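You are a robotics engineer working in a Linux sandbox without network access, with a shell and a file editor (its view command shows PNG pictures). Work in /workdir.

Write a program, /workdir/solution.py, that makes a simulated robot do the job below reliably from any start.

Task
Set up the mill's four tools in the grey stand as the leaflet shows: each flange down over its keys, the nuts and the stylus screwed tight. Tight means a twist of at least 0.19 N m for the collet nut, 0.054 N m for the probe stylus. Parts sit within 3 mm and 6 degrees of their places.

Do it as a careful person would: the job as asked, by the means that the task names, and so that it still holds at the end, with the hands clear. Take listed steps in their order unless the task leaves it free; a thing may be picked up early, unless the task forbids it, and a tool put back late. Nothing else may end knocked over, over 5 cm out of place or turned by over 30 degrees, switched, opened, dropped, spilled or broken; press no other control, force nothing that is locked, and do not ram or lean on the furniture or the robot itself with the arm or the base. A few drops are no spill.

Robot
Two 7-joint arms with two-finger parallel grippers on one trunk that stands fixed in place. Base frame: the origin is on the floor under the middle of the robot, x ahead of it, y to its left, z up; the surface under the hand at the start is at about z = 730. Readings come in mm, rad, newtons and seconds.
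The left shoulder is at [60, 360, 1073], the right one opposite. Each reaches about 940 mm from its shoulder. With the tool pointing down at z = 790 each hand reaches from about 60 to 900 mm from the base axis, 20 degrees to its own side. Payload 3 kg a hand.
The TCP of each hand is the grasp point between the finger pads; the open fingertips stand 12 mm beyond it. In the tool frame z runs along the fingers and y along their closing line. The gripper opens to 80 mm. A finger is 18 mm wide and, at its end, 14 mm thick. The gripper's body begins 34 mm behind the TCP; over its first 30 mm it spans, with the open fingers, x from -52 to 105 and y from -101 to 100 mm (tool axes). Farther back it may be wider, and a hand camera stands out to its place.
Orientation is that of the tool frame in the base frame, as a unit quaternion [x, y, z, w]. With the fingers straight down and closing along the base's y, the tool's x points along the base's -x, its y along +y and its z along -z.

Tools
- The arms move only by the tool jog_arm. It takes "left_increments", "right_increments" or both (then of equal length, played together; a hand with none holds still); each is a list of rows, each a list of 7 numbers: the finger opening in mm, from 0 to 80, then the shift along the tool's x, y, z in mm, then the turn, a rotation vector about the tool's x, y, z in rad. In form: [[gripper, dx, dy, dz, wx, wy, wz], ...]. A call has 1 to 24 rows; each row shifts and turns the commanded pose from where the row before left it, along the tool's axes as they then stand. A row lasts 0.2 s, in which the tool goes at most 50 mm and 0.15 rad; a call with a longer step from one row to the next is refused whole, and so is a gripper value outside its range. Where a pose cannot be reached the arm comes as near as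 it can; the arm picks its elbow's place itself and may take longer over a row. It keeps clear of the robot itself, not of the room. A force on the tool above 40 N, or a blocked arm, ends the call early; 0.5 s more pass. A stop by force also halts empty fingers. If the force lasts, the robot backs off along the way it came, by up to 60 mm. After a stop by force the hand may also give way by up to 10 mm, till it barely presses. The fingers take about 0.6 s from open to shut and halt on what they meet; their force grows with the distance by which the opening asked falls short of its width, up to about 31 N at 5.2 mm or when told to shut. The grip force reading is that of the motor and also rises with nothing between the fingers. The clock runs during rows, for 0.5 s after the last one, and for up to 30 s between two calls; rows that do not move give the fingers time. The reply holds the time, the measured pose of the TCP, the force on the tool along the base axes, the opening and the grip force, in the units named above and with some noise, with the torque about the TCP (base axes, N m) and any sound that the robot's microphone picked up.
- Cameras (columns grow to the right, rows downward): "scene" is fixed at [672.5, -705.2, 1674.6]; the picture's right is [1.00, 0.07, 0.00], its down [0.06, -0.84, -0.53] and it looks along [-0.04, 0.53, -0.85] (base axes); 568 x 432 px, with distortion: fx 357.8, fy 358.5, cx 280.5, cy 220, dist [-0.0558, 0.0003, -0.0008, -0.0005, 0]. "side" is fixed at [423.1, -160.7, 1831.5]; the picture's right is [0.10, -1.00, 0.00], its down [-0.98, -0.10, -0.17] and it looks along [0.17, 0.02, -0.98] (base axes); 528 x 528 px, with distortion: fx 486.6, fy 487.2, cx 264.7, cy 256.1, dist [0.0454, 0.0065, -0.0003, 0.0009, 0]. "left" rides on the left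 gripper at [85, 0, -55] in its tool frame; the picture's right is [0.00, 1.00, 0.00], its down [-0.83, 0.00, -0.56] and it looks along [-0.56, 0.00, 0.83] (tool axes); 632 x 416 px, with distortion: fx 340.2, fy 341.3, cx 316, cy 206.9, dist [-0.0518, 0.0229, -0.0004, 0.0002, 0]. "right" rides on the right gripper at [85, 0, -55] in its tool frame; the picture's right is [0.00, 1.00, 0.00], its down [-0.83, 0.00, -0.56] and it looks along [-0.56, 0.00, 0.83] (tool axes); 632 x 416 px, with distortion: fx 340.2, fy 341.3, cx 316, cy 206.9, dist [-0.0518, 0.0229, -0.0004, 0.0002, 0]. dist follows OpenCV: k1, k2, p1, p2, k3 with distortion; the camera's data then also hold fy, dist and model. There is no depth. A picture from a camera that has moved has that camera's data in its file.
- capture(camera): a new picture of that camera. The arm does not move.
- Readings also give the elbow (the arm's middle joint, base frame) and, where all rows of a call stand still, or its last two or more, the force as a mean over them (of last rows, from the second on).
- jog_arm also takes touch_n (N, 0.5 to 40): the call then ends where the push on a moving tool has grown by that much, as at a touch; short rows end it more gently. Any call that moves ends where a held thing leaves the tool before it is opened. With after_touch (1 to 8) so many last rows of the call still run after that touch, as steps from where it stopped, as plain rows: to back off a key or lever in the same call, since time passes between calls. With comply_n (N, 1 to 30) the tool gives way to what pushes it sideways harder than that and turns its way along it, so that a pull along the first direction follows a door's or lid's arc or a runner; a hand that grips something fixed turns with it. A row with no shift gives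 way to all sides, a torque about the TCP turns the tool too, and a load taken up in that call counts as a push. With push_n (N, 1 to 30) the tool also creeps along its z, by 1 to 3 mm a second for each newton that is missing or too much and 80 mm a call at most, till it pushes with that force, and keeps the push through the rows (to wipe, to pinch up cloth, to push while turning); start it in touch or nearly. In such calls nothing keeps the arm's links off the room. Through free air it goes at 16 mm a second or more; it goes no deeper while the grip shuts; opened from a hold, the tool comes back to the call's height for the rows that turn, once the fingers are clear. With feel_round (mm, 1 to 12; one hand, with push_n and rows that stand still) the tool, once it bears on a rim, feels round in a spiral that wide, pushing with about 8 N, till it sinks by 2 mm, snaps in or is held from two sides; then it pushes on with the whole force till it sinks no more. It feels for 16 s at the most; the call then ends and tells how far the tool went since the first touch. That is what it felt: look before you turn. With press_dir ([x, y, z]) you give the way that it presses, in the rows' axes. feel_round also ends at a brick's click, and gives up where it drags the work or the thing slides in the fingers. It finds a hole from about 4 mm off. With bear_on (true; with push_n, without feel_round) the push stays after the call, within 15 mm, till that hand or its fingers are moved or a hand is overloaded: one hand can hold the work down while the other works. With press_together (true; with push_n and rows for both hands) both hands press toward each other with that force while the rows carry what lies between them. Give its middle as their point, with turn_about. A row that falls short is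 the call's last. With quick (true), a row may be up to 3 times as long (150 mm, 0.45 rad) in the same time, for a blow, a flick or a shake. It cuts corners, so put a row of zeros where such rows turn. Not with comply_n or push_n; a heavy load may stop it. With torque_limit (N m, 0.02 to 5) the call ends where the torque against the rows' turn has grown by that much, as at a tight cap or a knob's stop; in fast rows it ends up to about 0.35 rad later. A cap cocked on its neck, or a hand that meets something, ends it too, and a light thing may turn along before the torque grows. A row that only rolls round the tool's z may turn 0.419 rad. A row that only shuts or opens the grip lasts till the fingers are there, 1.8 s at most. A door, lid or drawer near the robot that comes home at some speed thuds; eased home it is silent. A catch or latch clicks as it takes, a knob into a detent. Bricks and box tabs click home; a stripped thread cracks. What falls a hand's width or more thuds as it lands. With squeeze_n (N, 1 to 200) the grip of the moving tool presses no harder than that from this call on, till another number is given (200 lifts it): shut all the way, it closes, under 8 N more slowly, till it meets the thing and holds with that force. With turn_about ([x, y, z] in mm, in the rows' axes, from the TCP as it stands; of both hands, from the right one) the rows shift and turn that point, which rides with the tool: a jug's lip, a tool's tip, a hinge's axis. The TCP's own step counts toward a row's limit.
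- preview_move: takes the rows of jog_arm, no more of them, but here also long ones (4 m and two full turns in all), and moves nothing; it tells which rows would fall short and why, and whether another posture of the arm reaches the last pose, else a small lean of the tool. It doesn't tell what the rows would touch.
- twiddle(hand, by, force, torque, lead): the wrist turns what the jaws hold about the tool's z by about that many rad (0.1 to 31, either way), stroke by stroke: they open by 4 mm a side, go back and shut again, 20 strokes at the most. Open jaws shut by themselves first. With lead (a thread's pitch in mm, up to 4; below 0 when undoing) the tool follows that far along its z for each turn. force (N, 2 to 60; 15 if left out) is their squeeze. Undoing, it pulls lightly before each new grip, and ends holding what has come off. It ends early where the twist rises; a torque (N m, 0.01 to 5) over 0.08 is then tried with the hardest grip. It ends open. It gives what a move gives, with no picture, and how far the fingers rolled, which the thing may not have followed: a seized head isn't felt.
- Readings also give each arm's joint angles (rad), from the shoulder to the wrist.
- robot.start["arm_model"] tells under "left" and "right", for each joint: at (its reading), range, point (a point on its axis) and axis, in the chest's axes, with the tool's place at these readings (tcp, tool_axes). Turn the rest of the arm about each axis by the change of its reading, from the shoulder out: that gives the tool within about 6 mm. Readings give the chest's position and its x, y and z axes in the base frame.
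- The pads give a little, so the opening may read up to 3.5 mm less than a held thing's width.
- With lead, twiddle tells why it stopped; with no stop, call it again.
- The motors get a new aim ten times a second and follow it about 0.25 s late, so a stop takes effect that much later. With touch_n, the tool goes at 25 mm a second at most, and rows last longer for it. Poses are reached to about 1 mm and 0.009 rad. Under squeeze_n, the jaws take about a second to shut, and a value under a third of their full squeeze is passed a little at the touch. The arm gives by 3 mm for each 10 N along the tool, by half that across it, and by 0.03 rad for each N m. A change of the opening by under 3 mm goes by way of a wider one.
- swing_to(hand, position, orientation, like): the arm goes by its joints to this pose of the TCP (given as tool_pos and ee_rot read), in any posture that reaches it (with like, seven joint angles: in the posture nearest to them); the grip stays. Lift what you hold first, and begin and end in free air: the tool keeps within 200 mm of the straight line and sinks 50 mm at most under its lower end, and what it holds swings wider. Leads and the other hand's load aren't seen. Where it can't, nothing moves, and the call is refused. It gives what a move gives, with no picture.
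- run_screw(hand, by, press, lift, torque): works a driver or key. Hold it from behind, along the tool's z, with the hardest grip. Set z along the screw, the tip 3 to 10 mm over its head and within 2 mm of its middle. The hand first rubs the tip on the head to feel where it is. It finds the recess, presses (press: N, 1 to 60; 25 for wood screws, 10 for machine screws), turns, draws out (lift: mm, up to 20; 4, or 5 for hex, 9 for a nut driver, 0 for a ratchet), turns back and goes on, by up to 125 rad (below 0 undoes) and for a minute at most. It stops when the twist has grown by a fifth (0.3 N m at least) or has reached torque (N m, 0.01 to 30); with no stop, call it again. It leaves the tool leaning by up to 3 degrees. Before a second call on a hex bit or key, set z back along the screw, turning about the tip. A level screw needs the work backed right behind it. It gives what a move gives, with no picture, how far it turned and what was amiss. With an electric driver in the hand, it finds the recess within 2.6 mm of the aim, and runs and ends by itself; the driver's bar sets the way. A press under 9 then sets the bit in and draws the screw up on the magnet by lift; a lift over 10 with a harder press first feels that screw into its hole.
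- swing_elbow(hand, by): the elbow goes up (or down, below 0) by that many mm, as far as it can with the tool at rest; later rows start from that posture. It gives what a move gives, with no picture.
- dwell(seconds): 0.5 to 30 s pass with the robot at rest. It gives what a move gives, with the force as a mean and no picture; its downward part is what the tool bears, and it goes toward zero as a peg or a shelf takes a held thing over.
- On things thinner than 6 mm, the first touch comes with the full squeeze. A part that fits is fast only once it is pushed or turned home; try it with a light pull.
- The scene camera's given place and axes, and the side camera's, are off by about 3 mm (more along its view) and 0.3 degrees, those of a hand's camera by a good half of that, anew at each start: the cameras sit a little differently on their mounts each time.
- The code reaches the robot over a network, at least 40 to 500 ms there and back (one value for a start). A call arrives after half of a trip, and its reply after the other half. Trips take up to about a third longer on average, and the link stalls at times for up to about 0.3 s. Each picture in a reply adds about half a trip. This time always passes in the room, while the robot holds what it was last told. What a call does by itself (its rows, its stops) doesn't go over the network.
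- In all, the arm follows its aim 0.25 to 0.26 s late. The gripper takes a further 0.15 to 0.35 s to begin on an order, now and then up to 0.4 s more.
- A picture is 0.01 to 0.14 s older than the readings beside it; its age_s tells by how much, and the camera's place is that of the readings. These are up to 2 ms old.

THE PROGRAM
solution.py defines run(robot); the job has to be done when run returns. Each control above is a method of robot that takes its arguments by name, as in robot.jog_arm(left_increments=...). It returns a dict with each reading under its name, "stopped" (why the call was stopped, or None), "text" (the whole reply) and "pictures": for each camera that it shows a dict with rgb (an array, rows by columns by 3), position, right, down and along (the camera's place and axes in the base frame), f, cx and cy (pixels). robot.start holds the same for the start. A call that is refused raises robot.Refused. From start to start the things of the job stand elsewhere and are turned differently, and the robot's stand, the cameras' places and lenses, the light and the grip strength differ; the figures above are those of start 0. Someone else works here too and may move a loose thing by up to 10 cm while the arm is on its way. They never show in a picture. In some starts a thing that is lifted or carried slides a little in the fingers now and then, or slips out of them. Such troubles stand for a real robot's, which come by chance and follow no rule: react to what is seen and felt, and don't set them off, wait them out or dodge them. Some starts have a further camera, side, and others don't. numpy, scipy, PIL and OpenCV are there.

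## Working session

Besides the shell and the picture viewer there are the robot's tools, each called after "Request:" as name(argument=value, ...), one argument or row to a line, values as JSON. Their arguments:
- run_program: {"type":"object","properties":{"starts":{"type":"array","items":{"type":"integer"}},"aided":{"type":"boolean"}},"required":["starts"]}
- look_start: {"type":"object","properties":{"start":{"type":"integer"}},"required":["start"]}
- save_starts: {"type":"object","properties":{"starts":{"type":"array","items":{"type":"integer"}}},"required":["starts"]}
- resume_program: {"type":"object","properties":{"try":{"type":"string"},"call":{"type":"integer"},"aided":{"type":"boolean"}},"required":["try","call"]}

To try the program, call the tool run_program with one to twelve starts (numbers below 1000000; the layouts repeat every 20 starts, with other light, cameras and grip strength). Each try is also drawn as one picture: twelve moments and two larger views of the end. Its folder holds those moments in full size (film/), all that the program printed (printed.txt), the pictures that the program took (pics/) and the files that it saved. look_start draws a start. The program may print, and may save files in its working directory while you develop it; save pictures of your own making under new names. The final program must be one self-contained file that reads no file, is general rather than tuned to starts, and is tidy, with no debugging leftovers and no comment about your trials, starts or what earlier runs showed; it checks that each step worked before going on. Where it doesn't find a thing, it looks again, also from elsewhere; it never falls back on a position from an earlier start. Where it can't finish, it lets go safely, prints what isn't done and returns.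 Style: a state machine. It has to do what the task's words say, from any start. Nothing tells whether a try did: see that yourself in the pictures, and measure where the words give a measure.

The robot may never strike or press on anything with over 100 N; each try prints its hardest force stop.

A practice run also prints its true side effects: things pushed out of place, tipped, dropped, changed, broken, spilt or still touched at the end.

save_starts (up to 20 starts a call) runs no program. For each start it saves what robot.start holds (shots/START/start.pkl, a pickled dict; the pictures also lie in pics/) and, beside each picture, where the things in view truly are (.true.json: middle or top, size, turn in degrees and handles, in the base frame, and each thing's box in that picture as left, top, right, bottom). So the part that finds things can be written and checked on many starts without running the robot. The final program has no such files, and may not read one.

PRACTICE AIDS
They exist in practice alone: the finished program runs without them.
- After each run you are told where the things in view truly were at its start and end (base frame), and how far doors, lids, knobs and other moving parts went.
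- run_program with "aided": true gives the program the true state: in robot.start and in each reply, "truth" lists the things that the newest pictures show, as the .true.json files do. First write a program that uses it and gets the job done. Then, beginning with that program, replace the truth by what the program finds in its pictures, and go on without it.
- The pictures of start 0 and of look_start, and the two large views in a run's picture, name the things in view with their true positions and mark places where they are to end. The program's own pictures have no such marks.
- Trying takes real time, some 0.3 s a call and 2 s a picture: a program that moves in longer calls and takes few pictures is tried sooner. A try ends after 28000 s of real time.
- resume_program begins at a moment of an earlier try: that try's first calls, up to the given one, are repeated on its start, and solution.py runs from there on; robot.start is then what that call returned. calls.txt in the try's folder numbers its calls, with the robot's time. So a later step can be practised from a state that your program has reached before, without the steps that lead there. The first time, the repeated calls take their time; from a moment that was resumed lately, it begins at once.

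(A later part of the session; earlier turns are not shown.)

```bash
cd /workdir && cat > brief.sh <<'E'
#!/bin/bash
# brief.sh run from_clock to_clock
awk -v a=$2 -v b=$3 '{ if ($2 ~ /^#/) t=$1+0; if (t>=a && t<=b) print }' runs/$1/log.txt | grep -v 'STATE judge\|STATE choose\|picture' | sed 's/np.float64//g; s/array//g; s/\(\.[0-9]\)[0-9]\{3,\}/\1/g; s/(right hand): //; s/the force on the tool changed by as much as was asked.*/TOUCH/; s/ \+/ /g' | grep -v -E "${5:-^ [0-9.]+ #[0-9]+ [0-9]+ [^a-z]*(touch_n[^a-z]*)?yaw.*j7 [-0-9.]+ $}" | cut -c1-${4:-260}
E
chmod +x brief.sh; grep -n TROUBLE -B1 runs/016_start5/log.txt | head -4 | cut -c1-200; ./brief.sh 016_start5 250 700
```

```text
235-    249.1 #146 1  [ 557.3 -387.7  829.4] yaw -1 p 0 F [0.9, 0.1, 0.4] Tz -0.02 op 0.0 j7 -0.225 
236:  TROUBLE Dropped('it slipped out of the fingers')
--
266-    310.1 #166 10 {'touch_n': 6} [ 518.3 -470.8  769.4] yaw 10 p 25 F [-0.3, 0.4, -0.3] Tz 0.01 op 41.8 j7 -2.405 ['stopped in row 10 (right hand): the force on the tool passed its limit at 40 N (
 251.6 #148 STATE search ('green collet', 1) att 2
 cpu search 41.0
 LEADS [ 521.2 -469.7 788.7] [(0.32, ([ 909.1, -263.1, 771.5])), (0.32, ([ 546.4, -564.5, 787.6])), (0.32, ([ 545. , -510.6, 787.7])), (0.29, ([ 687.5, -333.6, 858.5]))]
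 cpu search 41.0
 265.5 #158 STATE locate ('green collet', 1) att 5
 refined score 0.41 -> 0.41 [ 521.2 -469.8 789. ] tilt 179.2 floor -1
 SEEN True centre [ 520.9 -469.8 771.8] foot z 789.0 tilt 179.2 bearing -170 slot None TRUE [521.0, -469.0, 772.0] yaw 111.0 tilt 180 z [754.0, 789.0]
 300.3 #162 STATE grasp ('green collet', 1) att 6
 GRIP Pose(place=([ 518.7, -470.2, 769.3]), yaw=(10.2), pitch=(25.0)) op 41.6 merit 8.6 hold Hold(foot=([-10.6, 0. , -16.8]), axis=([ 0.4, -0. , 0.9]), slot=None) None Pose(place=([ 556.8, -314.9, 747.8]), yaw=(135.0), pitch=-55.0)
 310.1 #166 10 {'touch_n': 6} [ 518.3 -470.8 769.4] yaw 10 p 25 F [-0.3, 0.4, -0.3] Tz 0.01 op 41.8 j7 -2.405 ['stopped in row 10 the force on the tool passed its limit at 40 N (the readings are from after th']
 TROUBLE Trouble('the arm was stopped (blocked)')
 310.1 #166 STATE recover ('green collet', 1) att 6
 312.1 #168 STATE locate ('green collet', 1) att 7
 refined score 0.43 -> 0.43 [ 520.9 -469.5 789. ] tilt 179.9 floor -1
 SEEN True centre [ 520.9 -469.5 771.7] foot z 789.0 tilt 179.9 bearing 115 slot None TRUE [521.0, -469.0, 772.0] yaw 111.0 tilt 180 z [754.0, 789.0]
 316.8 #172 STATE grasp ('green collet', 1) att 8
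 GRIP Pose(place=([ 518.8, -470. , 769.3]), yaw=(14.8), pitch=(25.0)) op 41.6 merit 8.6 hold Hold(foot=([-10.3, -0. , -17. ]), axis=([0.4, 0. , 0.9]), slot=None) None Pose(place=([ 556.8, -314.9, 747.8]), yaw=(135.0), pitch=-55.0)
 327.7 #176 10 {'touch_n': 6} [ 518.3 -470.3 769.1] yaw 15 p 25 F [0.4, -0.4, 0.1] Tz 0.0 op 41.4 j7 -1.108 ['stopped in row 10 TOUCH
 329.9 #177 STATE lift ('green collet', 1) att 8
 331.0 #178 STATE set_down ('green collet', 1) att 8
 339.9 #181 4 {'touch_n': 4} [ 556.8 -315.8 747. ] yaw -225 p -55 F [-0.3, 0.7, -0.3] Tz 0.02 op 23.9 j7 -0.403 ['stopped in row 4 TOUCH
 342.1 #183 STATE locate ('green collet', 1) att 8
 refined score 0.42 -> 0.42 [ 542.8 -296.6 739.8] tilt 83.5 floor -1
 SEEN True centre [ 555.7 -307.8 741.7] foot z 739.8 tilt 83.5 bearing -41 slot None TRUE [556.0, -307.0, 742.0] yaw -138.0 tilt 83 z [722.0, 761.0]
 348.9 #187 STATE grasp ('green collet', 1) att 9
 GRIP Pose(place=([ 557.9, -309.7, 745.7]), yaw=(138.9), pitch=(-50.0)) op 41.6 merit 6.8 hold Hold(foot=([-17.4, 0. , -11.5]), axis=([ 0.7, -0. , 0.7]), slot=None) None Pose(place=([ 557.2, -151.1, 745.8]), yaw=(138.1), pitch=-43.4)
 361.5 #192 STATE lift ('green collet', 1) att 9
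 362.5 #193 STATE set_down ('green collet', 1) att 9
 366.8 #195 4 {'touch_n': 4} [ 555.3 -152.8 746.9] yaw -222 p -43 F [-0.5, 1.0, 0.2] Tz 0.01 op 24.3 j7 -0.56 ['stopped in row 4 TOUCH
 369.2 #197 STATE locate ('green collet', 1) att 9
 refined score 0.42 -> 0.42 [ 542.9 -132.2 739.9] tilt 84.0 floor -1
 SEEN True centre [ 556.3 -142.9 741.7] foot z 739.9 tilt 84.0 bearing -39 slot None TRUE [556.0, -143.0, 741.0] yaw -154.0 tilt 83 z [724.0, 759.0]
 375.8 #201 STATE grasp ('green collet', 1) att 10
 GRIP Pose(place=([ 558.8, -144.9, 746. ]), yaw=(141.1), pitch=(-45.0)) op 41.6 merit 7.0 hold Hold(foot=([-18.7, -0. , -10.1]), axis=([ 0.8, -0. , 0.6]), slot=None) None Pose(place=([ 557.7, -233. , 746.1]), yaw=(144.2), pitch=-38.9)
 388.9 #206 STATE lift ('green collet', 1) att 10
 389.9 #207 STATE set_down ('green collet', 1) att 10
 393.7 #209 4 {'touch_n': 4} [ 557.1 -232.9 746.6] yaw -216 p -39 F [1.6, -0.4, 0.3] Tz 0.0 op 23.6 j7 -0.623 ['stopped in row 4 TOUCH
 395.9 #211 STATE locate ('green collet', 1) att 10
 refined score 0.43 -> 0.43 [ 538. -219.9 740.2] tilt 83.8 floor -1
 SEEN True centre [ 551.9 -229.9 742.1] foot z 740.2 tilt 83.8 bearing -36 slot None TRUE [552.0, -229.0, 742.0] yaw -152.0 tilt 83 z [724.0, 759.0]
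 403.7 #215 STATE grasp ('green collet', 1) att 11
 GRIP Pose(place=([ 555.3, -232.4, 747.1]), yaw=(-35.8), pitch=(30.0)) op 41.6 merit 8.1 hold Hold(foot=([22. , 0. , -4.7]), axis=([-0.9, 0. , 0.4]), slot=None) None Pose(place=([ 558.8, -310.4, 746.8]), yaw=(32.8), pitch=23.8)
 414.7 #220 STATE lift ('green collet', 1) att 11
 415.8 #221 STATE set_down ('green collet', 1) att 11
 422.7 #225 STATE locate ('green collet', 1) att 11
 refined score 0.48 -> 0.48 [ 537.8 -325. 739.4] tilt 83.2 floor -1
 SEEN True centre [ 552.2 -315.8 741.5] foot z 739.4 tilt 83.2 bearing 33 slot None TRUE [552.0, -315.0, 742.0] yaw -83.0 tilt 83 z [724.0, 759.0]
 428.2 #229 STATE grasp ('green collet', 1) att 12
 GRIP Pose(place=([ 557.5, -312.4, 751.8]), yaw=(32.5), pitch=(5.0)) op 41.6 merit 9.6 hold Hold(foot=([24.4, 0. , 10.3]), axis=([-1., -0., -0.]), slot=None) None Pose(place=([ 561.9, -310.6, 751.7]), yaw=(18.2), pitch=-1.8)
 438.4 #234 STATE lift ('green collet', 1) att 12
 439.4 #235 STATE set_down ('green collet', 1) att 12
 445.5 #239 STATE locate ('green collet', 1) att 12
 refined score 0.48 -> 0.48 [ 536.2 -320.8 739.4] tilt 83.6 floor -1
 SEEN True centre [ 552.5 -315.5 741.3] foot z 739.4 tilt 83.6 bearing 18 slot None TRUE [553.0, -315.0, 742.0] yaw -98.0 tilt 83 z [724.0, 759.0]
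 449.8 #243 STATE grasp ('green collet', 1) att 13
 GRIP Pose(place=([ 561.6, -312.5, 747.4]), yaw=(18.0), pitch=(5.0)) op 41.6 merit 9.7 hold Hold(foot=([27.2, -0. , 5.7]), axis=([-1., 0., -0.]), slot=None) None Pose(place=([ 564.8, -147.7, 747.2]), yaw=(6.7), pitch=-1.3)
 460.1 #248 STATE lift ('green collet', 1) att 13
 461.1 #249 STATE set_down ('green collet', 1) att 13
 466.6 #251 11 {'touch_n': 4} [ 564.4 -148.6 746.8] yaw 7 p -2 F [0.6, -0.1, 0.9] Tz -0.02 op 23.6 j7 0.756 ['stopped in row 11 TOUCH
 468.6 #253 STATE locate ('green collet', 1) att 13
 refined score 0.46 -> 0.46 [ 535.9 -152.1 740.2] tilt 84.4 floor -1
 SEEN True centre [ 553. -150.3 741.9] foot z 740.2 tilt 84.4 bearing 6 slot None TRUE [553.0, -150.0, 742.0] yaw -109.0 tilt 83 z [724.0, 759.0]
 473.2 #257 STATE grasp ('green collet', 1) att 14
 GRIP Pose(place=([ 562.4, -149.3, 747.8]), yaw=(6.1), pitch=(5.0)) op 41.6 merit 9.6 hold Hold(foot=([27.2, 0. , 5.3]), axis=([-1., 0., -0.]), slot=None) None Pose(place=([ 564.7, -150.3, 747.2]), yaw=(-7.8), pitch=-0.5)
 484.0 #262 STATE lift ('green collet', 1) att 14
 485.0 #263 STATE set_down ('green collet', 1) att 14
 489.6 #265 11 {'touch_n': 4} [ 564.9 -149.2 747.7] yaw -8 p -1 F [0.7, -1.0, -0.3] Tz 0.02 op 23.4 j7 0.986 ['stopped in row 11 TOUCH
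 491.8 #267 STATE locate ('green collet', 1) att 14
 refined score 0.41 -> 0.45 [ 535.9 -146.1 740.3] tilt 86.4 floor -1
 SEEN True centre [ 552.5 -148.2 742.2] foot z 742.2 tilt 90.0 bearing -8 slot None TRUE [553.0, -148.0, 741.0] yaw -123.0 tilt 83 z [724.0, 759.0]
 496.1 #271 STATE grasp ('green collet', 1) att 15
 GRIP Pose(place=([ 559.2, -149.1, 747.2]), yaw=(-7.6), pitch=(0.0)) op 41.6 merit 9.8 hold Hold(foot=([24., -0., 5.]), axis=([-1., 0., -0.]), slot=None) None Pose(place=([ 561.2, -310.8, 747.2]), yaw=(18.2), pitch=-0.0)
 506.8 #276 STATE lift ('green collet', 1) att 15
 507.8 #277 STATE set_down ('green collet', 1) att 15
 512.2 #279 4 {'touch_n': 4} [ 560.6 -310.5 746.5] yaw 18 p -0 F [0.6, 0.6, -0.4] Tz -0.01 op 23.8 j7 0.34 ['stopped in row 4 TOUCH
 514.4 #281 STATE locate ('green collet', 1) att 15
 refined score 0.48 -> 0.48 [ 538.4 -318.4 739.2] tilt 84.2 floor -1
 SEEN True centre [ 554.8 -313.2 740.9] foot z 739.2 tilt 84.2 bearing 18 slot None TRUE [555.0, -313.0, 741.0] yaw -97.0 tilt 83 z [724.0, 759.0]
 518.5 #285 STATE grasp ('green collet', 1) att 16
 GRIP Pose(place=([ 560.8, -311.3, 746.6]), yaw=(17.6), pitch=(5.0)) op 41.6 merit 9.6 hold Hold(foot=([24. , -0. , 5.4]), axis=([-1., 0., -0.]), slot=None) None Pose(place=([ 561.3, -310.8, 747.2]), yaw=(18.2), pitch=-0.8)
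 529.0 #290 STATE lift ('green collet', 1) att 16
 530.0 #291 STATE set_down ('green collet', 1) att 16
 533.4 #293 4 {'touch_n': 4} [ 561.8 -310.9 747. ] yaw 18 p -1 F [1.0, 0.1, 0.1] Tz 0.04 op 23.6 j7 0.325 ['stopped in row 4 TOUCH
 535.6 #295 STATE locate ('green collet', 1) att 16
 refined score 0.46 -> 0.46 [ 537.2 -319.6 739.2] tilt 83.4 floor -1
 SEEN True centre [ 553.5 -314.2 741.2] foot z 739.2 tilt 83.4 bearing 19 slot None TRUE [553.0, -314.0, 741.0] yaw -96.0 tilt 83 z [724.0, 759.0]
 539.6 #299 STATE give_up ('green collet', 1) att 17
 542.5 #301 STATE locate ('blue collet', 2) att 0
 refined score 0.66 -> 0.66 [ 547.3 -454.3 746.2] tilt 0.9 floor 7
 SEEN True centre [ 547.4 -453.9 763.1] foot z 745.9 tilt 0.0 bearing 0 slot None TRUE [547.0, -453.0, 763.0] yaw -90.0 tilt 0 z [746.0, 781.0]
 547.6 #305 STATE grasp ('blue collet', 2) att 1
 GRIP Pose(place=([ 547.4, -453.9, 780.9]), yaw=(20.0), pitch=0.0) op 42 merit -0.0 hold Hold(foot=([ 0., 0., 35.]), axis=([ 0., 0., -1.]), slot=None) Landing(yaw=(-4.4), last_yaw=(-4.4), short=(0.0)) 
 554.3 #310 STATE lift ('blue collet', 2) att 1
 555.7 #311 STATE carry ('blue collet', 2) att 1
 560.8 #312 STATE insert ('blue collet', 2) att 1
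 HELD [-0.3 0. 35.5] pitch 0.0 foot [ 671. -231. 898.3] centre [ 670.9 -231. 915.6] TRUE [671.0, -231.0, 916.0] yaw -113.0 tilt 0 z [898.0, 934.0]
 565.5 #316 9 {'touch_n': 4} [ 670.5 -231.8 895.4] yaw -5 p 0 F [0.0, 0.7, 0.4] Tz 0.02 op 24.1 j7 0.557 ['stopped in row 9 TOUCH
 entered True [ 670.2 -231.4 823.9] height 36.0
 567.8 #318 STATE verify ('blue collet', 2) att 1
 refined score 0.60 -> 0.60 [ 668.3 -232.8 860.9] tilt 3.0 floor 21.5
 SEEN True centre [ 669.1 -232.4 878.1] foot z 860.9 tilt 3.0 bearing 29 slot None TRUE [670.0, -232.0, 878.0] yaw -114.0 tilt 0 z [860.0, 895.0]
 572.2 #322 STATE locate ('end mill', 0) att 0
 refined score 0.46 -> 0.45 [ 667.1 -446. 734.6] tilt 0.1 floor 19
 SEEN True centre [ 667.3 -446.2 770.9] foot z 733.9 tilt 0.0 bearing 0 slot None TRUE [667.0, -446.0, 771.0] yaw -90.0 tilt 0 z [734.0, 808.0]
 578.1 #326 STATE grasp ('end mill', 0) att 1
 GRIP Pose(place=([ 667.3, -446.2, 797.9]), yaw=(30.0), pitch=0.0) op 33 merit -0.1 hold Hold(foot=([ 0., 0., 64.]), axis=([ 0., 0., -1.]), slot=None) Landing(yaw=(-0.5), last_yaw=(-0.5), short=(0.0)) 
 586.0 #331 STATE lift ('end mill', 0) att 1
 587.9 #332 STATE carry ('end mill', 0) att 1
 594.3 #333 24 [554.4 -66.4 945.4] yaw 0 p -0 F [-0.5, 0.2, -0.3] Tz 0.01 op 0.0 j7 0.737 ['heard: thud', 'stopped in row 24 the held thing left the tool; the commanded pose is now the measured one']
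 TROUBLE Dropped('it slipped out of the fingers')
 595.1 #334 STATE recover ('end mill', 0) att 1
 596.5 #335 1 [554.4 -66.4 945.4] yaw 0 p -0 F [-0.5, -0.2, 0.0] Tz 0.0 op 9.8 j7 0.737 ['heard: thud']
 597.3 #336 STATE search ('end mill', 0) att 2
 cpu search 29.4
 LEADS [563.4 155.8 893.3] [(0.48, ([528.9, 122.9, 835.6])), (0.48, ([528. , 51. , 822.5])), (0.46, ([529. , 212.6, 822. ])), (0.46, ([671.7, 51.5, 821. ]))]
 cpu search 29.4
 613.2 #346 STATE locate ('end mill', 0) att 5
 refined score 0.31 -> 0.31 [527.8 141.6 823.5] tilt 89.8 floor -1
 SEEN True centre [527.5 178.6 823.7] foot z 823.5 tilt 89.8 bearing 90 slot None TRUE [160.0, -170.0, 8.0] yaw 5.0 tilt 90 z [-1.0, 17.0]
 648.7 #350 STATE grasp ('end mill', 0) att 6
 TROUBLE Trouble('there is no room to grip it')
 648.7 #350 STATE recover ('end mill', 0) att 6
 652.6 #352 STATE locate ('end mill', 0) att 7
 refined score 0.33 -> 0.33 [528. 215.3 824.5] tilt 89.9 floor -1
 SEEN True centre [527.8 178.3 824.6] foot z 824.5 tilt 89.9 bearing -90 slot None TRUE [160.0, -170.0, 8.0] yaw 5.0 tilt 90 z [-1.0, 17.0]
 656.5 #356 STATE grasp ('end mill', 0) att 8
 GRIP Pose(place=([527.7, 162.9, 836.6]), yaw=(89.6), pitch=(0.0)) op 33.0 merit 11.6 hold Hold(foot=([-52.4, -0. , 12.1]), axis=([ 1., -0., -0.]), slot=None) None Pose(place=([ 539.4, -230.4, 749.8]), yaw=(-1.7), pitch=0.1)
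 TROUBLE Trouble('the fingers did not close on it')
 665.6 #361 STATE recover ('end mill', 0) att 8
 667.7 #363 STATE locate ('end mill', 0) att 9
 refined score 0.33 -> 0.33 [528.4 202.6 823.9] tilt 89.9 floor -1
 SEEN True centre [528.2 165.6 823.9] foot z 823.9 tilt 89.9 bearing -90 slot None TRUE [160.0, -170.0, 8.0] yaw 5.0 tilt 90 z [-1.0, 17.0]
 672.0 #367 STATE grasp ('end mill', 0) att 10
 TROUBLE Trouble('there is no room to grip it')
 672.0 #367 STATE recover ('end mill', 0) att 10
 676.0 #369 STATE locate ('end mill', 0) att 11
 refined score 0.32 -> 0.32 [527.5 134.7 826.5] tilt 88.8 floor -1
 SEEN True centre [526.8 171.7 827.3] foot z 828.1 tilt 91.2 bearing -89 slot None TRUE [160.0, -170.0, 8.0] yaw 5.0 tilt 90 z [-1.0, 17.0]
 679.6 #373 STATE grasp ('end mill', 0) att 12
 preview right hand would fall short: row 7 (row 7: the arm is stretched; short by 89.0 mm and 0.593 rad; no clear posture reaches the last pose from here)
 preview right hand would fall short: row 8 (row 8: the arm is stretched; short by 86.0 mm and 0.663 rad; no clear posture reaches the last pose from here)
 GRIP Pose(place=([527.1, 156.3, 836.6]), yaw=(91.0), pitch=(0.0)) op 33.0 merit 11.6 hold Hold(foot=([-52.4, -0. , 8.5]), axis=([ 1., -0., 0.]), slot=None) None Pose(place=([ 539.6, -230.4, 747.5]), yaw=(-1.7), pitch=-1.2)
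 TROUBLE Trouble('the fingers did not close on it')
 690.6 #380 STATE recover ('end mill', 0) att 12
 692.6 #382 STATE locate ('end mill', 0) att 13
 refined score 0.33 -> 0.33 [528.4 198.9 824.4] tilt 89.8 floor -1
 SEEN True centre [528.2 161.9 824.5] foot z 824.4 tilt 89.8 bearing -90 slot None TRUE [160.0, -170.0, 8.0] yaw 5.0 tilt 90 z [-1.0, 17.0]
 696.9 #386 STATE grasp ('end mill', 0) att 14
 GRIP Pose(place=([528. , 134.9, 836.6]), yaw=(89.6), pitch=(0.0)) op 33.0 merit 11.0 hold Hold(foot=([-64. , 0. , 12.2]), axis=([ 1., -0., -0.]), slot=None) None Pose(place=([ 527.8, -230.1, 749.9]), yaw=(-1.7), pitch=0.2)
```

```bash
cd /workdir && grep -n "STATE locate ('drill'" runs/016_start12/log.txt | head -1; ./brief.sh 016_start12 380 2000 | grep -E "drill|stylus|SEEN|refined|TROUBLE|GRIP" | awk '/drill/{f=1} f' | (head -12; echo ...; grep -B8 -A4 'met some' | head -34); grep STOCK runs/016_start12/log.txt | sed 's/array//g; s/ \+/ /g' | cut -c300-
```

```text
365: 410.9 #223 STATE locate ('drill', 2) att 0
 410.9 #223 STATE locate ('drill', 2) att 0
 refined score 0.35 -> 0.35 [ 694.5 -452.7 750.8] tilt 89.9 floor -1
 SEEN True centre [ 694.7 -492.7 750.8] foot z 750.8 tilt 89.9 bearing -90 slot None TRUE [667.0, -534.0, 774.0] yaw -90.0 tilt 0 z [734.0, 814.0]
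 419.0 #227 STATE grasp ('drill', 2) att 1
 TROUBLE Trouble('there is no room to grip it')
 419.0 #227 STATE recover ('drill', 2) att 1
 424.9 #229 STATE locate ('drill', 2) att 2
 refined score 0.32 -> 0.32 [ 694.2 -508.8 751.1] tilt 90.0 floor -1
 SEEN True centre [ 694.4 -468.8 751.1] foot z 751.1 tilt 90.0 bearing -90 slot None TRUE [667.0, -533.0, 774.0] yaw -81.0 tilt 0 z [734.0, 814.0]
 429.2 #233 STATE grasp ('drill', 2) att 3
 TROUBLE Trouble('there is no room to grip it')
 429.2 #233 STATE recover ('drill', 2) att 3
...

 refined score 0.61 -> 0.57 [ 602.2 -511.6 754.8] tilt 0.5 floor -1
 SEEN True centre [ 602.6 -511.5 766. ] foot z 753.7 tilt 0.0 bearing 0 slot None TRUE [602.0, -511.0, 766.0] yaw -92.0 tilt 0 z [754.0, 779.0]
 GRIP Pose(place=([ 602.6, -511.5, 778.7]), yaw=(40.0), pitch=0.0) op 59 merit -0.1 hold Hold(foot=([ 0., 0., 25.]), axis=([ 0., 0., -1.]), slot=None) Landing(yaw=(207.0), last_yaw=(-84.9), short=(0.0)) 
 TROUBLE Trouble('the fingers met something')
 refined score 0.39 -> 0.38 [ 670.7 -149.4 878.5] tilt 0.7 floor -1
 SEEN True centre [ 670.8 -149.5 890.8] foot z 878.5 tilt 0.0 bearing 0 slot None TRUE [670.0, -149.0, 890.0] yaw -48.0 tilt 0 z [877.0, 902.0]
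 refined score 0.38 -> 0.37 [ 670.5 -148.4 872.9] tilt 0.9 floor -1
 SEEN True centre [ 670.3 -148.5 885.1] foot z 872.9 tilt 0.0 bearing 0 slot None TRUE [670.0, -148.0, 885.0] yaw 78.0 tilt 0 z [872.0, 897.0]
 815.6 #436 STATE locate ('stylus', 3) att 0
 refined score 0.45 -> 0.45 [ 667.6 -578.2 747.3] tilt 0.4 floor 6
 SEEN True centre [ 667.6 -578. 771.1] foot z 746.7 tilt 0.0 bearing 0 slot None TRUE [667.0, -578.0, 771.0] yaw -90.0 tilt 0 z [747.0, 796.0]
 824.1 #440 STATE grasp ('stylus', 3) att 1
 GRIP Pose(place=([ 667.6, -578. , 768.7]), yaw=(20.0), pitch=0.0) op 31 merit -0.0 hold Hold(foot=([ 0., 0., 22.]), axis=([ 0., 0., -1.]), slot=None) Landing(yaw=(192.3), last_yaw=(-99.6), short=(0.0)) 
 TROUBLE Trouble('the fingers met something')
 831.2 #444 STATE recover ('stylus', 3) att 1
 833.5 #446 STATE locate ('stylus', 3) att 2
 refined score 0.43 -> 0.41 [ 667.6 -578.2 747.2] tilt 0.4 floor 6
 SEEN True centre [ 667.6 -578.2 771.1] foot z 746.7 tilt 0.0 bearing 0 slot None TRUE [667.0, -578.0, 771.0] yaw -90.0 tilt 0 z [747.0, 796.0]
 838.1 #450 STATE grasp ('stylus', 3) att 3
 GRIP Pose(place=([ 667.6, -578.2, 768.7]), yaw=(20.0), pitch=0.0) op 31 merit -0.0 hold Hold(foot=([ 0., 0., 22.]), axis=([ 0., 0., -1.]), slot=None) Landing(yaw=(192.3), last_yaw=(-99.6), short=(0.0)) 
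 TROUBLE Trouble('the fingers met something')
 846.9 #454 STATE recover ('stylus', 3) att 3
 849.2 #456 STATE locate ('stylus', 3) att 4
 refined score 0.44 -> 0.39 [ 667.6 -578.1 747.4] tilt 0.5 floor 6
 SEEN True centre [ 667.5 -578.3 771.1] foot z 746.7 tilt 0.0 bearing 0 slot None TRUE [667.0, -578.0, 771.0] yaw -90.0 tilt 0 z [747.0, 796.0]
 854.2 #460 STATE grasp ('stylus', 3) att 5
 GRIP Pose(place=([ 667.5, -578.3, 768.7]), yaw=(20.0), pitch=0.0) op 31 merit -0.0 hold Hold(foot=([ 0., 0., 22.]), axis=([ 0., 0., -1.]), slot=None) Landing(yaw=(192.3), last_yaw=(-99.6), short=(0.0)) 
 TROUBLE Trouble('the fingers met something')
 863.1 #464 STATE recover ('stylus', 3) att 5
 865.5 #466 STATE locate ('stylus', 3) att 6
 refined score 0.41 -> 0.38 [ 667.3 -578.9 747.3] tilt 1.1 floor 6
 SEEN True centre [ 667.5 -578.5 771.1] foot z 746.7 tilt 0.0 bearing 0 slot None TRUE [667.0, -578.0, 771.0] yaw -90.0 tilt 0 z [747.0, 796.0]
 869.9 #470 STATE grasp ('stylus', 3) att 7
67.1, -446.4, 733.7])), ('chamfer mill', ([ 667. , -490.3, 733.7])), ('drill', ([ 666.8, -534.2, 733.7])), ('nut', ([ 602.2, -573.7, 753.7])), ('nut', ([ 610.2, -448.9, 753.7])), ('nut', ([ 602.6, -511.6, 753.7])), ('stylus', ([ 667.8, -578.1, 746.7]))]
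```

```bash
cd /workdir && for r in 016_start3 016_start10 016_start11; do echo == $r; grep -B3 -A26 TROUBLE runs/$r/log.txt | sed 's/np.float64//g; s/array//g; s/\(\.[0-9]\)[0-9]\{3,\}/\1/g; s/ \+/ /g' | grep -E 'STATE (lift|carry|search|verify|grasp)|TROUBLE|SEEN|LEADS|GRIP|left the|refined|passed' | cut -c1-230; done
```

```text
== 016_start3
 228.5 #120 STATE carry ('red collet', 0) att 1
 229.7 #121 24 [ 547.5 -512.4 802.2] yaw 20 p -0 F [0.5, 0.0, 0.2] Tz 0.0 op 0.1 j7 -0.761 ['stopped in row 2 (right hand): the held thing left the tool; the commanded pose is now the measured one']
 TROUBLE Dropped('it slipped out of the fingers')
 refined score 0.65 -> 0.63 [ 547.8 -512.4 746.6] tilt 0.5 floor 7
 SEEN True centre [ 548. -512.2 763. ] foot z 745.7 tilt 0.0 bearing 0 slot None TRUE [547.0, -512.0, 763.0] yaw -87.0 tilt 0 z [746.0, 781.0]
 237.4 #128 STATE grasp ('red collet', 0) att 3
 GRIP Pose(place=([ 548. , -512.2, 780.7]), yaw=(20.0), pitch=0.0) op 42 merit -0.0 hold Hold(foot=([ 0., 0., 35.]), axis=([ 0., 0., -1.]), slot=None) Landing(yaw=(-0.4), last_yaw=(-0.4), short=(0.0)) 
 245.3 #133 STATE lift ('red collet', 0) att 3
 246.8 #134 STATE carry ('red collet', 0) att 3
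 469.9 #265 STATE carry ('nut', 0) att 1
 474.7 #266 24 [ 555.1 -106.3 793.3] yaw -0 p -0 F [0.2, 2.7, 0.7] Tz 0.0 op 0.0 j7 0.106 ['stopped in row 20 (right hand): the held thing left the tool; the commanded pose is now the measured one']
 TROUBLE Dropped('it slipped out of the fingers')
 478.2 #269 STATE search ('nut', 0) att 2
 LEADS [ 552.2 -244.8 732.1] [(0.43, ([ 412.4, -590.7, 737.4])), (0.36, ([ 642.2, -377.7, 732.4])), (0.33, ([ 899.2, -278.4, 779.1])), (0.27, ([ 673.6, -362.5, 756.8]))]
 refined score 0.48 -> 0.46 [ 552.4 -243.2 730.9] tilt 0.8 floor -1
 SEEN True centre [ 552.8 -242.9 742. ] foot z 729.7 tilt 0.0 bearing 0 slot None TRUE [552.0, -243.0, 742.0] yaw -143.0 tilt 0 z [730.0, 755.0]
 531.0 #283 STATE grasp ('nut', 0) att 6
== 016_start10
 336.9 #164 STATE carry ('blue collet', 2) att 1
 342.6 #165 24 [ 613.4 -231.4 930.9] yaw -2 p -0 F [1.3, 0.1, 0.0] Tz -0.01 op 0.1 j7 0.168 ['heard: thud', 'stopped in row 24 (right hand): the held thing left the tool; the commanded pose is now the measured one']
 TROUBLE Dropped('it slipped out of the fingers')
 346.4 #168 STATE search ('blue collet', 2) att 2
 LEADS [ 546.6 -510.3 784.7] [(0.4, ([ 543.6, -228.7, 739.5])), (0.39, ([ 545. , -562.8, 785.2])), (0.35, ([ 881.8, -273.4, 776.8])), (0.35, ([ 546.7, -455. , 783.9]))]
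 SEEN False centre [ 547.2 -511.3 767.5] foot z 784.7 tilt 176.0 bearing -58 slot None TRUE [527.0, -228.0, 742.0] yaw -84.0 tilt 83 z [722.0, 761.0]
== 016_start11
 TROUBLE Trouble('the fingers did not close on it')
 SEEN False centre [ 606.3 -452.6 766.4] foot z 754.1 tilt 0.0 bearing 0 slot None TRUE [607.0, -512.0, 766.0] yaw -90.0 tilt 0 z [754.0, 779.0]
 487.2 #258 STATE search ('nut', 0) att 2
 LEADS [ 547.3 -480.2 754.9] [(0.33, ([ 405.6, -427.3, 766.5])), (0.3, ([551.3, 408. , 781.7])), (0.23, ([437. , 431.7, 758.9])), (0.23, ([ 680.1, -360.8, 755.3]))]
```

```bash
cd /workdir && ls && wc -l src/* && cat src/0_doc.txt src/a_geometry.py src/b_models.py
```

```text
brief.sh
build.py
cams.pkl
data.py
debug.py
ed.py
exp
geo.py
held.py
lab.py
mock.py
mont.py
pics
runs
shots
show.sh
solution.py
src
start0
t_b.py
t_cal.py
t_col.py
t_find.py
t_hunt.py
t_ov.py
t_prof.py
t_rect.py
t_room.py
t_sec.py
t_stand.py
t_stand2.py
t_stand3.py
v
    5 src/0_doc.txt
   89 src/a_geometry.py
  199 src/b_models.py
  189 src/c_pictures.py
  177 src/d_finding.py
  226 src/e_world.py
  147 src/f_arm.py
  154 src/g_plans.py
  446 src/h_job.py
 1632 total
"""Sets up the mill's four tools in the stand, in the leaflet's order.

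The right hand does the work and its camera finds everything, by fitting the shapes of the fixtures and parts to
the edges in its pictures. Lengths are in mm and angles in degrees.
"""
import functools
import itertools
import math
from collections import namedtuple
from typing import NamedTuple

import cv2
import numpy as np
from scipy import ndimage
from scipy.spatial.transform import Rotation

UP = np.array([0.0, 0.0, 1.0])


# ---------------------------------------------------------------- geometry

def unit(vector):
    vector = np.asarray(vector, float)
    return vector / np.maximum(np.linalg.norm(vector, axis=-1, keepdims=True), 1e-9)


def heading(degrees):
    angle = np.radians(degrees)
    return np.stack([np.cos(angle), np.sin(angle), np.zeros_like(angle)], -1)


def bearing(vector):
    return math.degrees(math.atan2(vector[1], vector[0]))


def wrap(degrees, period=360.0):
    return (degrees + period / 2) % period - period / 2


def tilt(axis):
    return math.degrees(math.acos(np.clip(axis[2], -1, 1)))


def turned(rotvec):
    return cv2.Rodrigues(np.asarray(rotvec, float))[0]


def frame_along(axis, towards):
    """Rows x, y, z of the frame with z along the axis and x on the side of `towards`."""
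    side = unit(np.cross(axis, np.asarray(towards) + [1e-4, 2e-4, 0.0]))
    return np.stack([np.cross(side, axis), side, np.broadcast_to(axis, side.shape)], -2)


def steps(low, high, spacing):
    return np.linspace(low, high, max(2, math.ceil(abs(high - low) / spacing) + 1))


def grid(*ranges):
    return np.stack(np.meshgrid(*ranges, indexing="ij"), -1).reshape(-1, len(ranges))


def ramp(value, zero, one):
    return np.clip((value - zero) / (one - zero), 0.0, 1.0)


Frame = namedtuple("Frame", "place axes")


def to_base(frame, points):
    return frame.place + points @ frame.axes


def to_local(frame, points):
    return (points - frame.place) @ frame.axes.T


Edges = namedtuple("Edges", "points tangents weights")


def join_edges(pieces):
    return Edges(*(np.concatenate(column) for column in zip(*pieces)))


def line_edges(start, end, spacing, weight=1.0):
    start, end = np.asarray(start, float), np.asarray(end, float)
    count = max(1, round(np.linalg.norm(end - start) / spacing))
    share = (np.arange(count)[:, None] + 0.5) / count
    return Edges(start + share * (end - start), np.tile(unit(end - start), (count, 1)), np.full(count, weight))


def circle_edges(centre, radius, spacing):
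    count = max(8, round(2 * math.pi * radius / spacing))
    angles = (np.arange(count) + 0.5) * 360.0 / count
    return Edges(centre + radius * heading(angles), heading(angles + 90), np.ones(count))


# ---------------------------------------------------------------- the hand

SHOULDER = np.array([60.0, -360.0, 1073.0])
CAMERA_PLACE, CAMERA_AXIS = np.array([85.0, 0.0, -55.0]), np.array([-0.56, 0.0, 0.83])


class Pose(namedtuple("Pose", "place yaw pitch")):
    """A pose of the hand whose closing line is level. Pitch leans the fingertips away from the camera."""

    @property
    def axes(self):
        """The tool's x, y and z as rows."""
        forward, cos, sin = heading(self.yaw), math.cos(math.radians(self.pitch)), math.sin(math.radians(self.pitch))
        return np.array([-cos * forward - sin * UP, heading(self.yaw + 90), sin * forward - cos * UP])

    def shifted(self, shift):
        return self._replace(place=self.place + shift)

    def raised(self, height):
        return self.shifted(height * UP)


# ---------------------------------------------------------------- the parts' shapes

class Solid:
    """A turned shape: corners (radius, height, paint of the next face), from the foot up the outside."""

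    def __init__(self, *profile):
        self.corners = np.array([corner[:2] for corner in profile], float)
        self.paints = [corner[2] for corner in profile]
        self.radius, self.length = self.corners.max(0)
        self.spacing = math.sqrt(self.radius * self.length) / 14
        self.sides = np.roll(self.corners, -1, 0) - self.corners
        self.normals = unit(self.sides[:, ::-1] * [1, -1])
        section = np.zeros((int(4 * self.length) + 12, int(8 * self.radius) + 12), np.uint8)
        self.zero = np.array([section.shape[1] // 2, 6])
        for mirror in (-4, 4):
            cv2.fillPoly(section, [(self.corners * [mirror, 4] + self.zero).round().astype(np.int32)], 1)
        self.core = cv2.erode(section, np.ones((5, 5), np.uint8))
        self.looks = {}

    @functools.lru_cache(maxsize=None)
    def skin(self, spacing):
        """Points all over the surface."""
        rings = [corner + share * side for corner, side in zip(self.corners, self.sides)
                 for share in steps(0, 1, spacing / np.linalg.norm(side))[:-1]]
        return np.concatenate([circle_edges(height * UP, radius, spacing).points for radius, height in rings])

    def seen(self, points, eye):
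        """Which points are not hidden by the solid itself."""
        way = points[:, None] + unit(eye - points)[:, None] * np.geomspace(1, 1.5 * self.length, 48)[:, None]
        column = np.minimum(4 * np.hypot(way[..., 0], way[..., 1]) + self.zero[0], self.core.shape[1] - 1)
        row = np.clip(4 * way[..., 2] + self.zero[1], 0, self.core.shape[0] - 1)
        return ~self.core[row.astype(int), column.astype(int)].any(1)

    def facing(self, face, points, eye):
        outward = unit(points * [1, 1, 0])
        return ((self.normals[face, 0] * outward + self.normals[face, 1] * UP) * unit(eye - points)).sum(1)

    def outline(self, eye, floor=-1.0, spacing=None):
        """The edges seen from `eye`, given in the solid's frame, that lie above the height `floor`."""
        spacing, pieces = spacing or self.spacing, []
        away, side = math.hypot(*eye[:2]), bearing(eye)
        for k, (radius, height) in enumerate(self.corners):
            if radius > 0:
                rim = circle_edges(height * UP, radius, spacing)
                fronts = [self.facing(face, rim.points, eye) > 0 for face in (k - 1, k)]
                sharp = self.normals[k - 1] @ self.normals[k] < 0.8
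                inner = 0.8 if self.paints[k - 1] != self.paints[k] else 0.3 * sharp
                weights = np.where(fronts[0] != fronts[1], 1.0, inner * fronts[0])
                pieces.append(rim._replace(weights=weights))
            outward, upward = self.normals[k]
            cosine = (radius - upward * (eye[2] - height) / outward) / max(away, 1e-6) if outward > 0.05 else 2
            if abs(cosine) < 1 and np.linalg.norm(self.sides[k]) > 0.7 * spacing:
                for sign in (-1, 1):
                    span = np.array([heading(side + sign * math.degrees(math.acos(cosine))), UP])
                    pieces.append(line_edges(self.corners[k] @ span, (self.corners[k] + self.sides[k]) @ span, spacing))
        edges = join_edges(pieces)
        weights = edges.weights * np.linalg.norm(np.cross(edges.tangents, unit(eye - edges.points)), axis=1)
        keep = (weights > 0.05) & (edges.points[:, 2] > floor)
        keep[keep] = self.seen(edges.points[keep], eye)
        return Edges(edges.points[keep], edges.tangents[keep], weights[keep])

    def patches(self, eye, floor):
        """Points on the faces seen from `eye`, by paint, with the area that each stands for."""
        found = {}
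        for k, paint in enumerate(self.paints):
            count = math.ceil(np.linalg.norm(self.sides[k]) / (2 * self.spacing))
            for share in (np.arange(count) + 0.5) / count if paint else ():
                radius, height = self.corners[k] + share * self.sides[k]
                points = circle_edges(height * UP, radius, 2 * self.spacing).points
                area = self.facing(k, points, eye) * radius * np.linalg.norm(self.sides[k]) / count / len(points)
                keep = (area > 0) & (height > floor) & self.seen(points, eye)
                found.setdefault(paint, []).append(np.c_[points[keep], area[keep]])
        return {paint: np.concatenate(rows) for paint, rows in found.items() if sum(map(len, rows))}

    def look(self, slant, floor):
        """A thinned outline and paint samples, for an eye `slant` degrees off the axis on the x side."""
        if (slant, floor) not in self.looks:
            eye = self.length / 2 * UP + 250 * np.array([math.sin(math.radians(slant)), 0, math.cos(math.radians(slant))])
            edges = self.outline(eye, floor)
            chosen = thinned(edges.weights, 64)
            patches = {paint: (rows[thinned(rows[:, 3], 16), :3], rows[:, 3].sum() ** 0.3)
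                       for paint, rows in self.patches(eye, floor).items()}
            self.looks[slant, floor] = edges.points[chosen], edges.tangents[chosen], patches
        return self.looks[slant, floor]


def thinned(weights, count):
    total = np.cumsum(weights)
    return np.searchsorted(total, (np.arange(count) + 0.5) / count * total[-1]) if len(total) else []


def holder_shape(*nose):
    return Solid((0, 0, "steel"), (7.5, 0, "steel"), (7.5, 6, "steel"), (5, 8, "steel"), (5, 16, "steel"),
                 (11, 17, "steel"), (12.7, 22, "steel"), (22.2, 89, "steel"), (31.2, 89, "steel"), (31.4, 96, "steel"),
                 (27, 99, "steel"), (27, 102, "steel"), (31.3, 104.6, "steel"), (30.8, 112.6, "steel"), *nose)


def collet_shape(paint, bore):
    return Solid((bore, 0, "steel"), (9.2, 0, "steel"), (12.2, 21.4, paint), (12.3, 30.3, paint), (10.5, 30.5, paint),
                 (10.3, 34.5, paint), (bore + 0.4, 34.5, None))


def cutter_shape(paint, radius, length, point):
    return Solid((0, 0, paint), (radius, 0, paint), (radius, 0.5 * length, paint),
                 (radius - 0.4, length - point, paint), (0, length, None))


CHUCK = holder_shape((18.7, 112.7, "black"), (18.7, 122, "black"), (15.6, 125, "black"), (16, 135, "steel"),
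                     (15.8, 144.5, "black"), (15.2, 146.3, "black"), (13, 146.4, "black"), (13, 125, "black"),
                     (0, 125, None))
PROBE = holder_shape((21.6, 112.7, "black"), (21.6, 145, "red"), (21.6, 151, "red"), (15, 156, "red"), (9, 156, "steel"),
                     (8.8, 165.5, "steel"), (3.6, 165.5, None), (3.5, 158, None), (0, 158, None))
NUT = Solid((16, 0.2, "black"), (21, 0.3, "black"), (20.8, 21, "black"), (18, 24.5, "black"), (11.4, 24.5, "black"),
            (11, 20, "black"), (16, 20, "black"))
STYLUS = Solid((0, 0, "steel"), (3, 0, "steel"), (3, 7, "steel"), (7, 7, "steel"), (6.9, 21.5, "steel"),
               (2, 23, "steel"), (2, 43.4, "red"), (2.9, 45.7, "red"), (1.7, 48, "red"), (0, 48.7, None))


# ---------------------------------------------------------------- the fixtures

class Fixture:
    """A flat-topped thing bolted to the bench. Its frame lies in the middle of its top, x along its length."""

    def __init__(self, paint, half_length, half_width, height):
        self.paint, self.half, self.height = paint, np.array([half_length, half_width]), height
        self.frame = None

    def corners(self, extra=(0, 0)):
        return to_base(self.frame, np.c_[(self.half + extra) * [[1, 1], [1, -1], [-1, -1], [-1, 1]], np.zeros(4)])

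    def covers(self, points):
        return (np.abs(to_local(self.frame, points)[..., :2]) < self.half).all(-1)

    def outline(self, view, frame):
        eye, pieces = to_local(frame, view.eye), []
        for k in (0, 1):
            for sign in (-1, 1):
                middle, along = sign * (self.half[k] - 0.2) * np.eye(3)[k], (self.half[1 - k] - 10) * np.eye(3)[1 - k]
                pieces.append(line_edges(middle - along - UP, middle + along - UP, 6,
                                         float(sign * eye[k] < self.half[k] - 18)))
        return join_edges(pieces)


class Stand(Fixture):
    POCKETS = np.array([-123.0, -41.0, 41.0, 123.0])[:, None] * [1, 0, 0]
    KEYS = np.concatenate([POCKETS + [-28.5, 0, 7], POCKETS + [28.5, 0, 7]])
    LABELS = ("red", "green", "blue")

    def __init__(self):
        super().__init__("slate", 172, 48, 94)

    def pocket(self, number):
        return to_base(self.frame, self.POCKETS[number])

    def outline(self, view, frame):
        eye, pieces = to_local(frame, view.eye), [super().outline(view, frame)]
        for pocket in self.POCKETS[1:3]:
            rim = circle_edges(pocket - UP, 22.7, 4)
            outward = unit(rim.points - pocket)
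            pieces.append(rim._replace(weights=1.0 * (outward @ unit(eye - pocket) > 0.15) * (abs(outward[:, 1]) > 0.55)))
        for key in self.KEYS:
            for k, half in enumerate((4.5, 6.0)):
                for sign in (-1, 1):
                    middle, along = key + sign * half * np.eye(3)[k], 3.5 * np.eye(3)[1 - k]
                    pieces.append(line_edges(middle - along, middle + along, 3.5, float(sign * (eye - key)[k] < 0)))
        return join_edges(pieces)

    def face(self, views):
        """Turns the frame so that the pockets count as their coloured labels do, with y pointing to the back."""
        def labels_shown(frame):
            return max(np.mean([view.paint(paint, to_base(frame, pocket + patch))
                                for paint, pocket in zip(self.LABELS, self.POCKETS)]) for view in views)

        patch = grid(steps(-10, 10, 4), [-49.0], steps(-18, -6, 4))
        self.frame = max(self.frame, Frame(self.frame.place, self.frame.axes * [[-1], [-1], [1]]), key=labels_shown)
```

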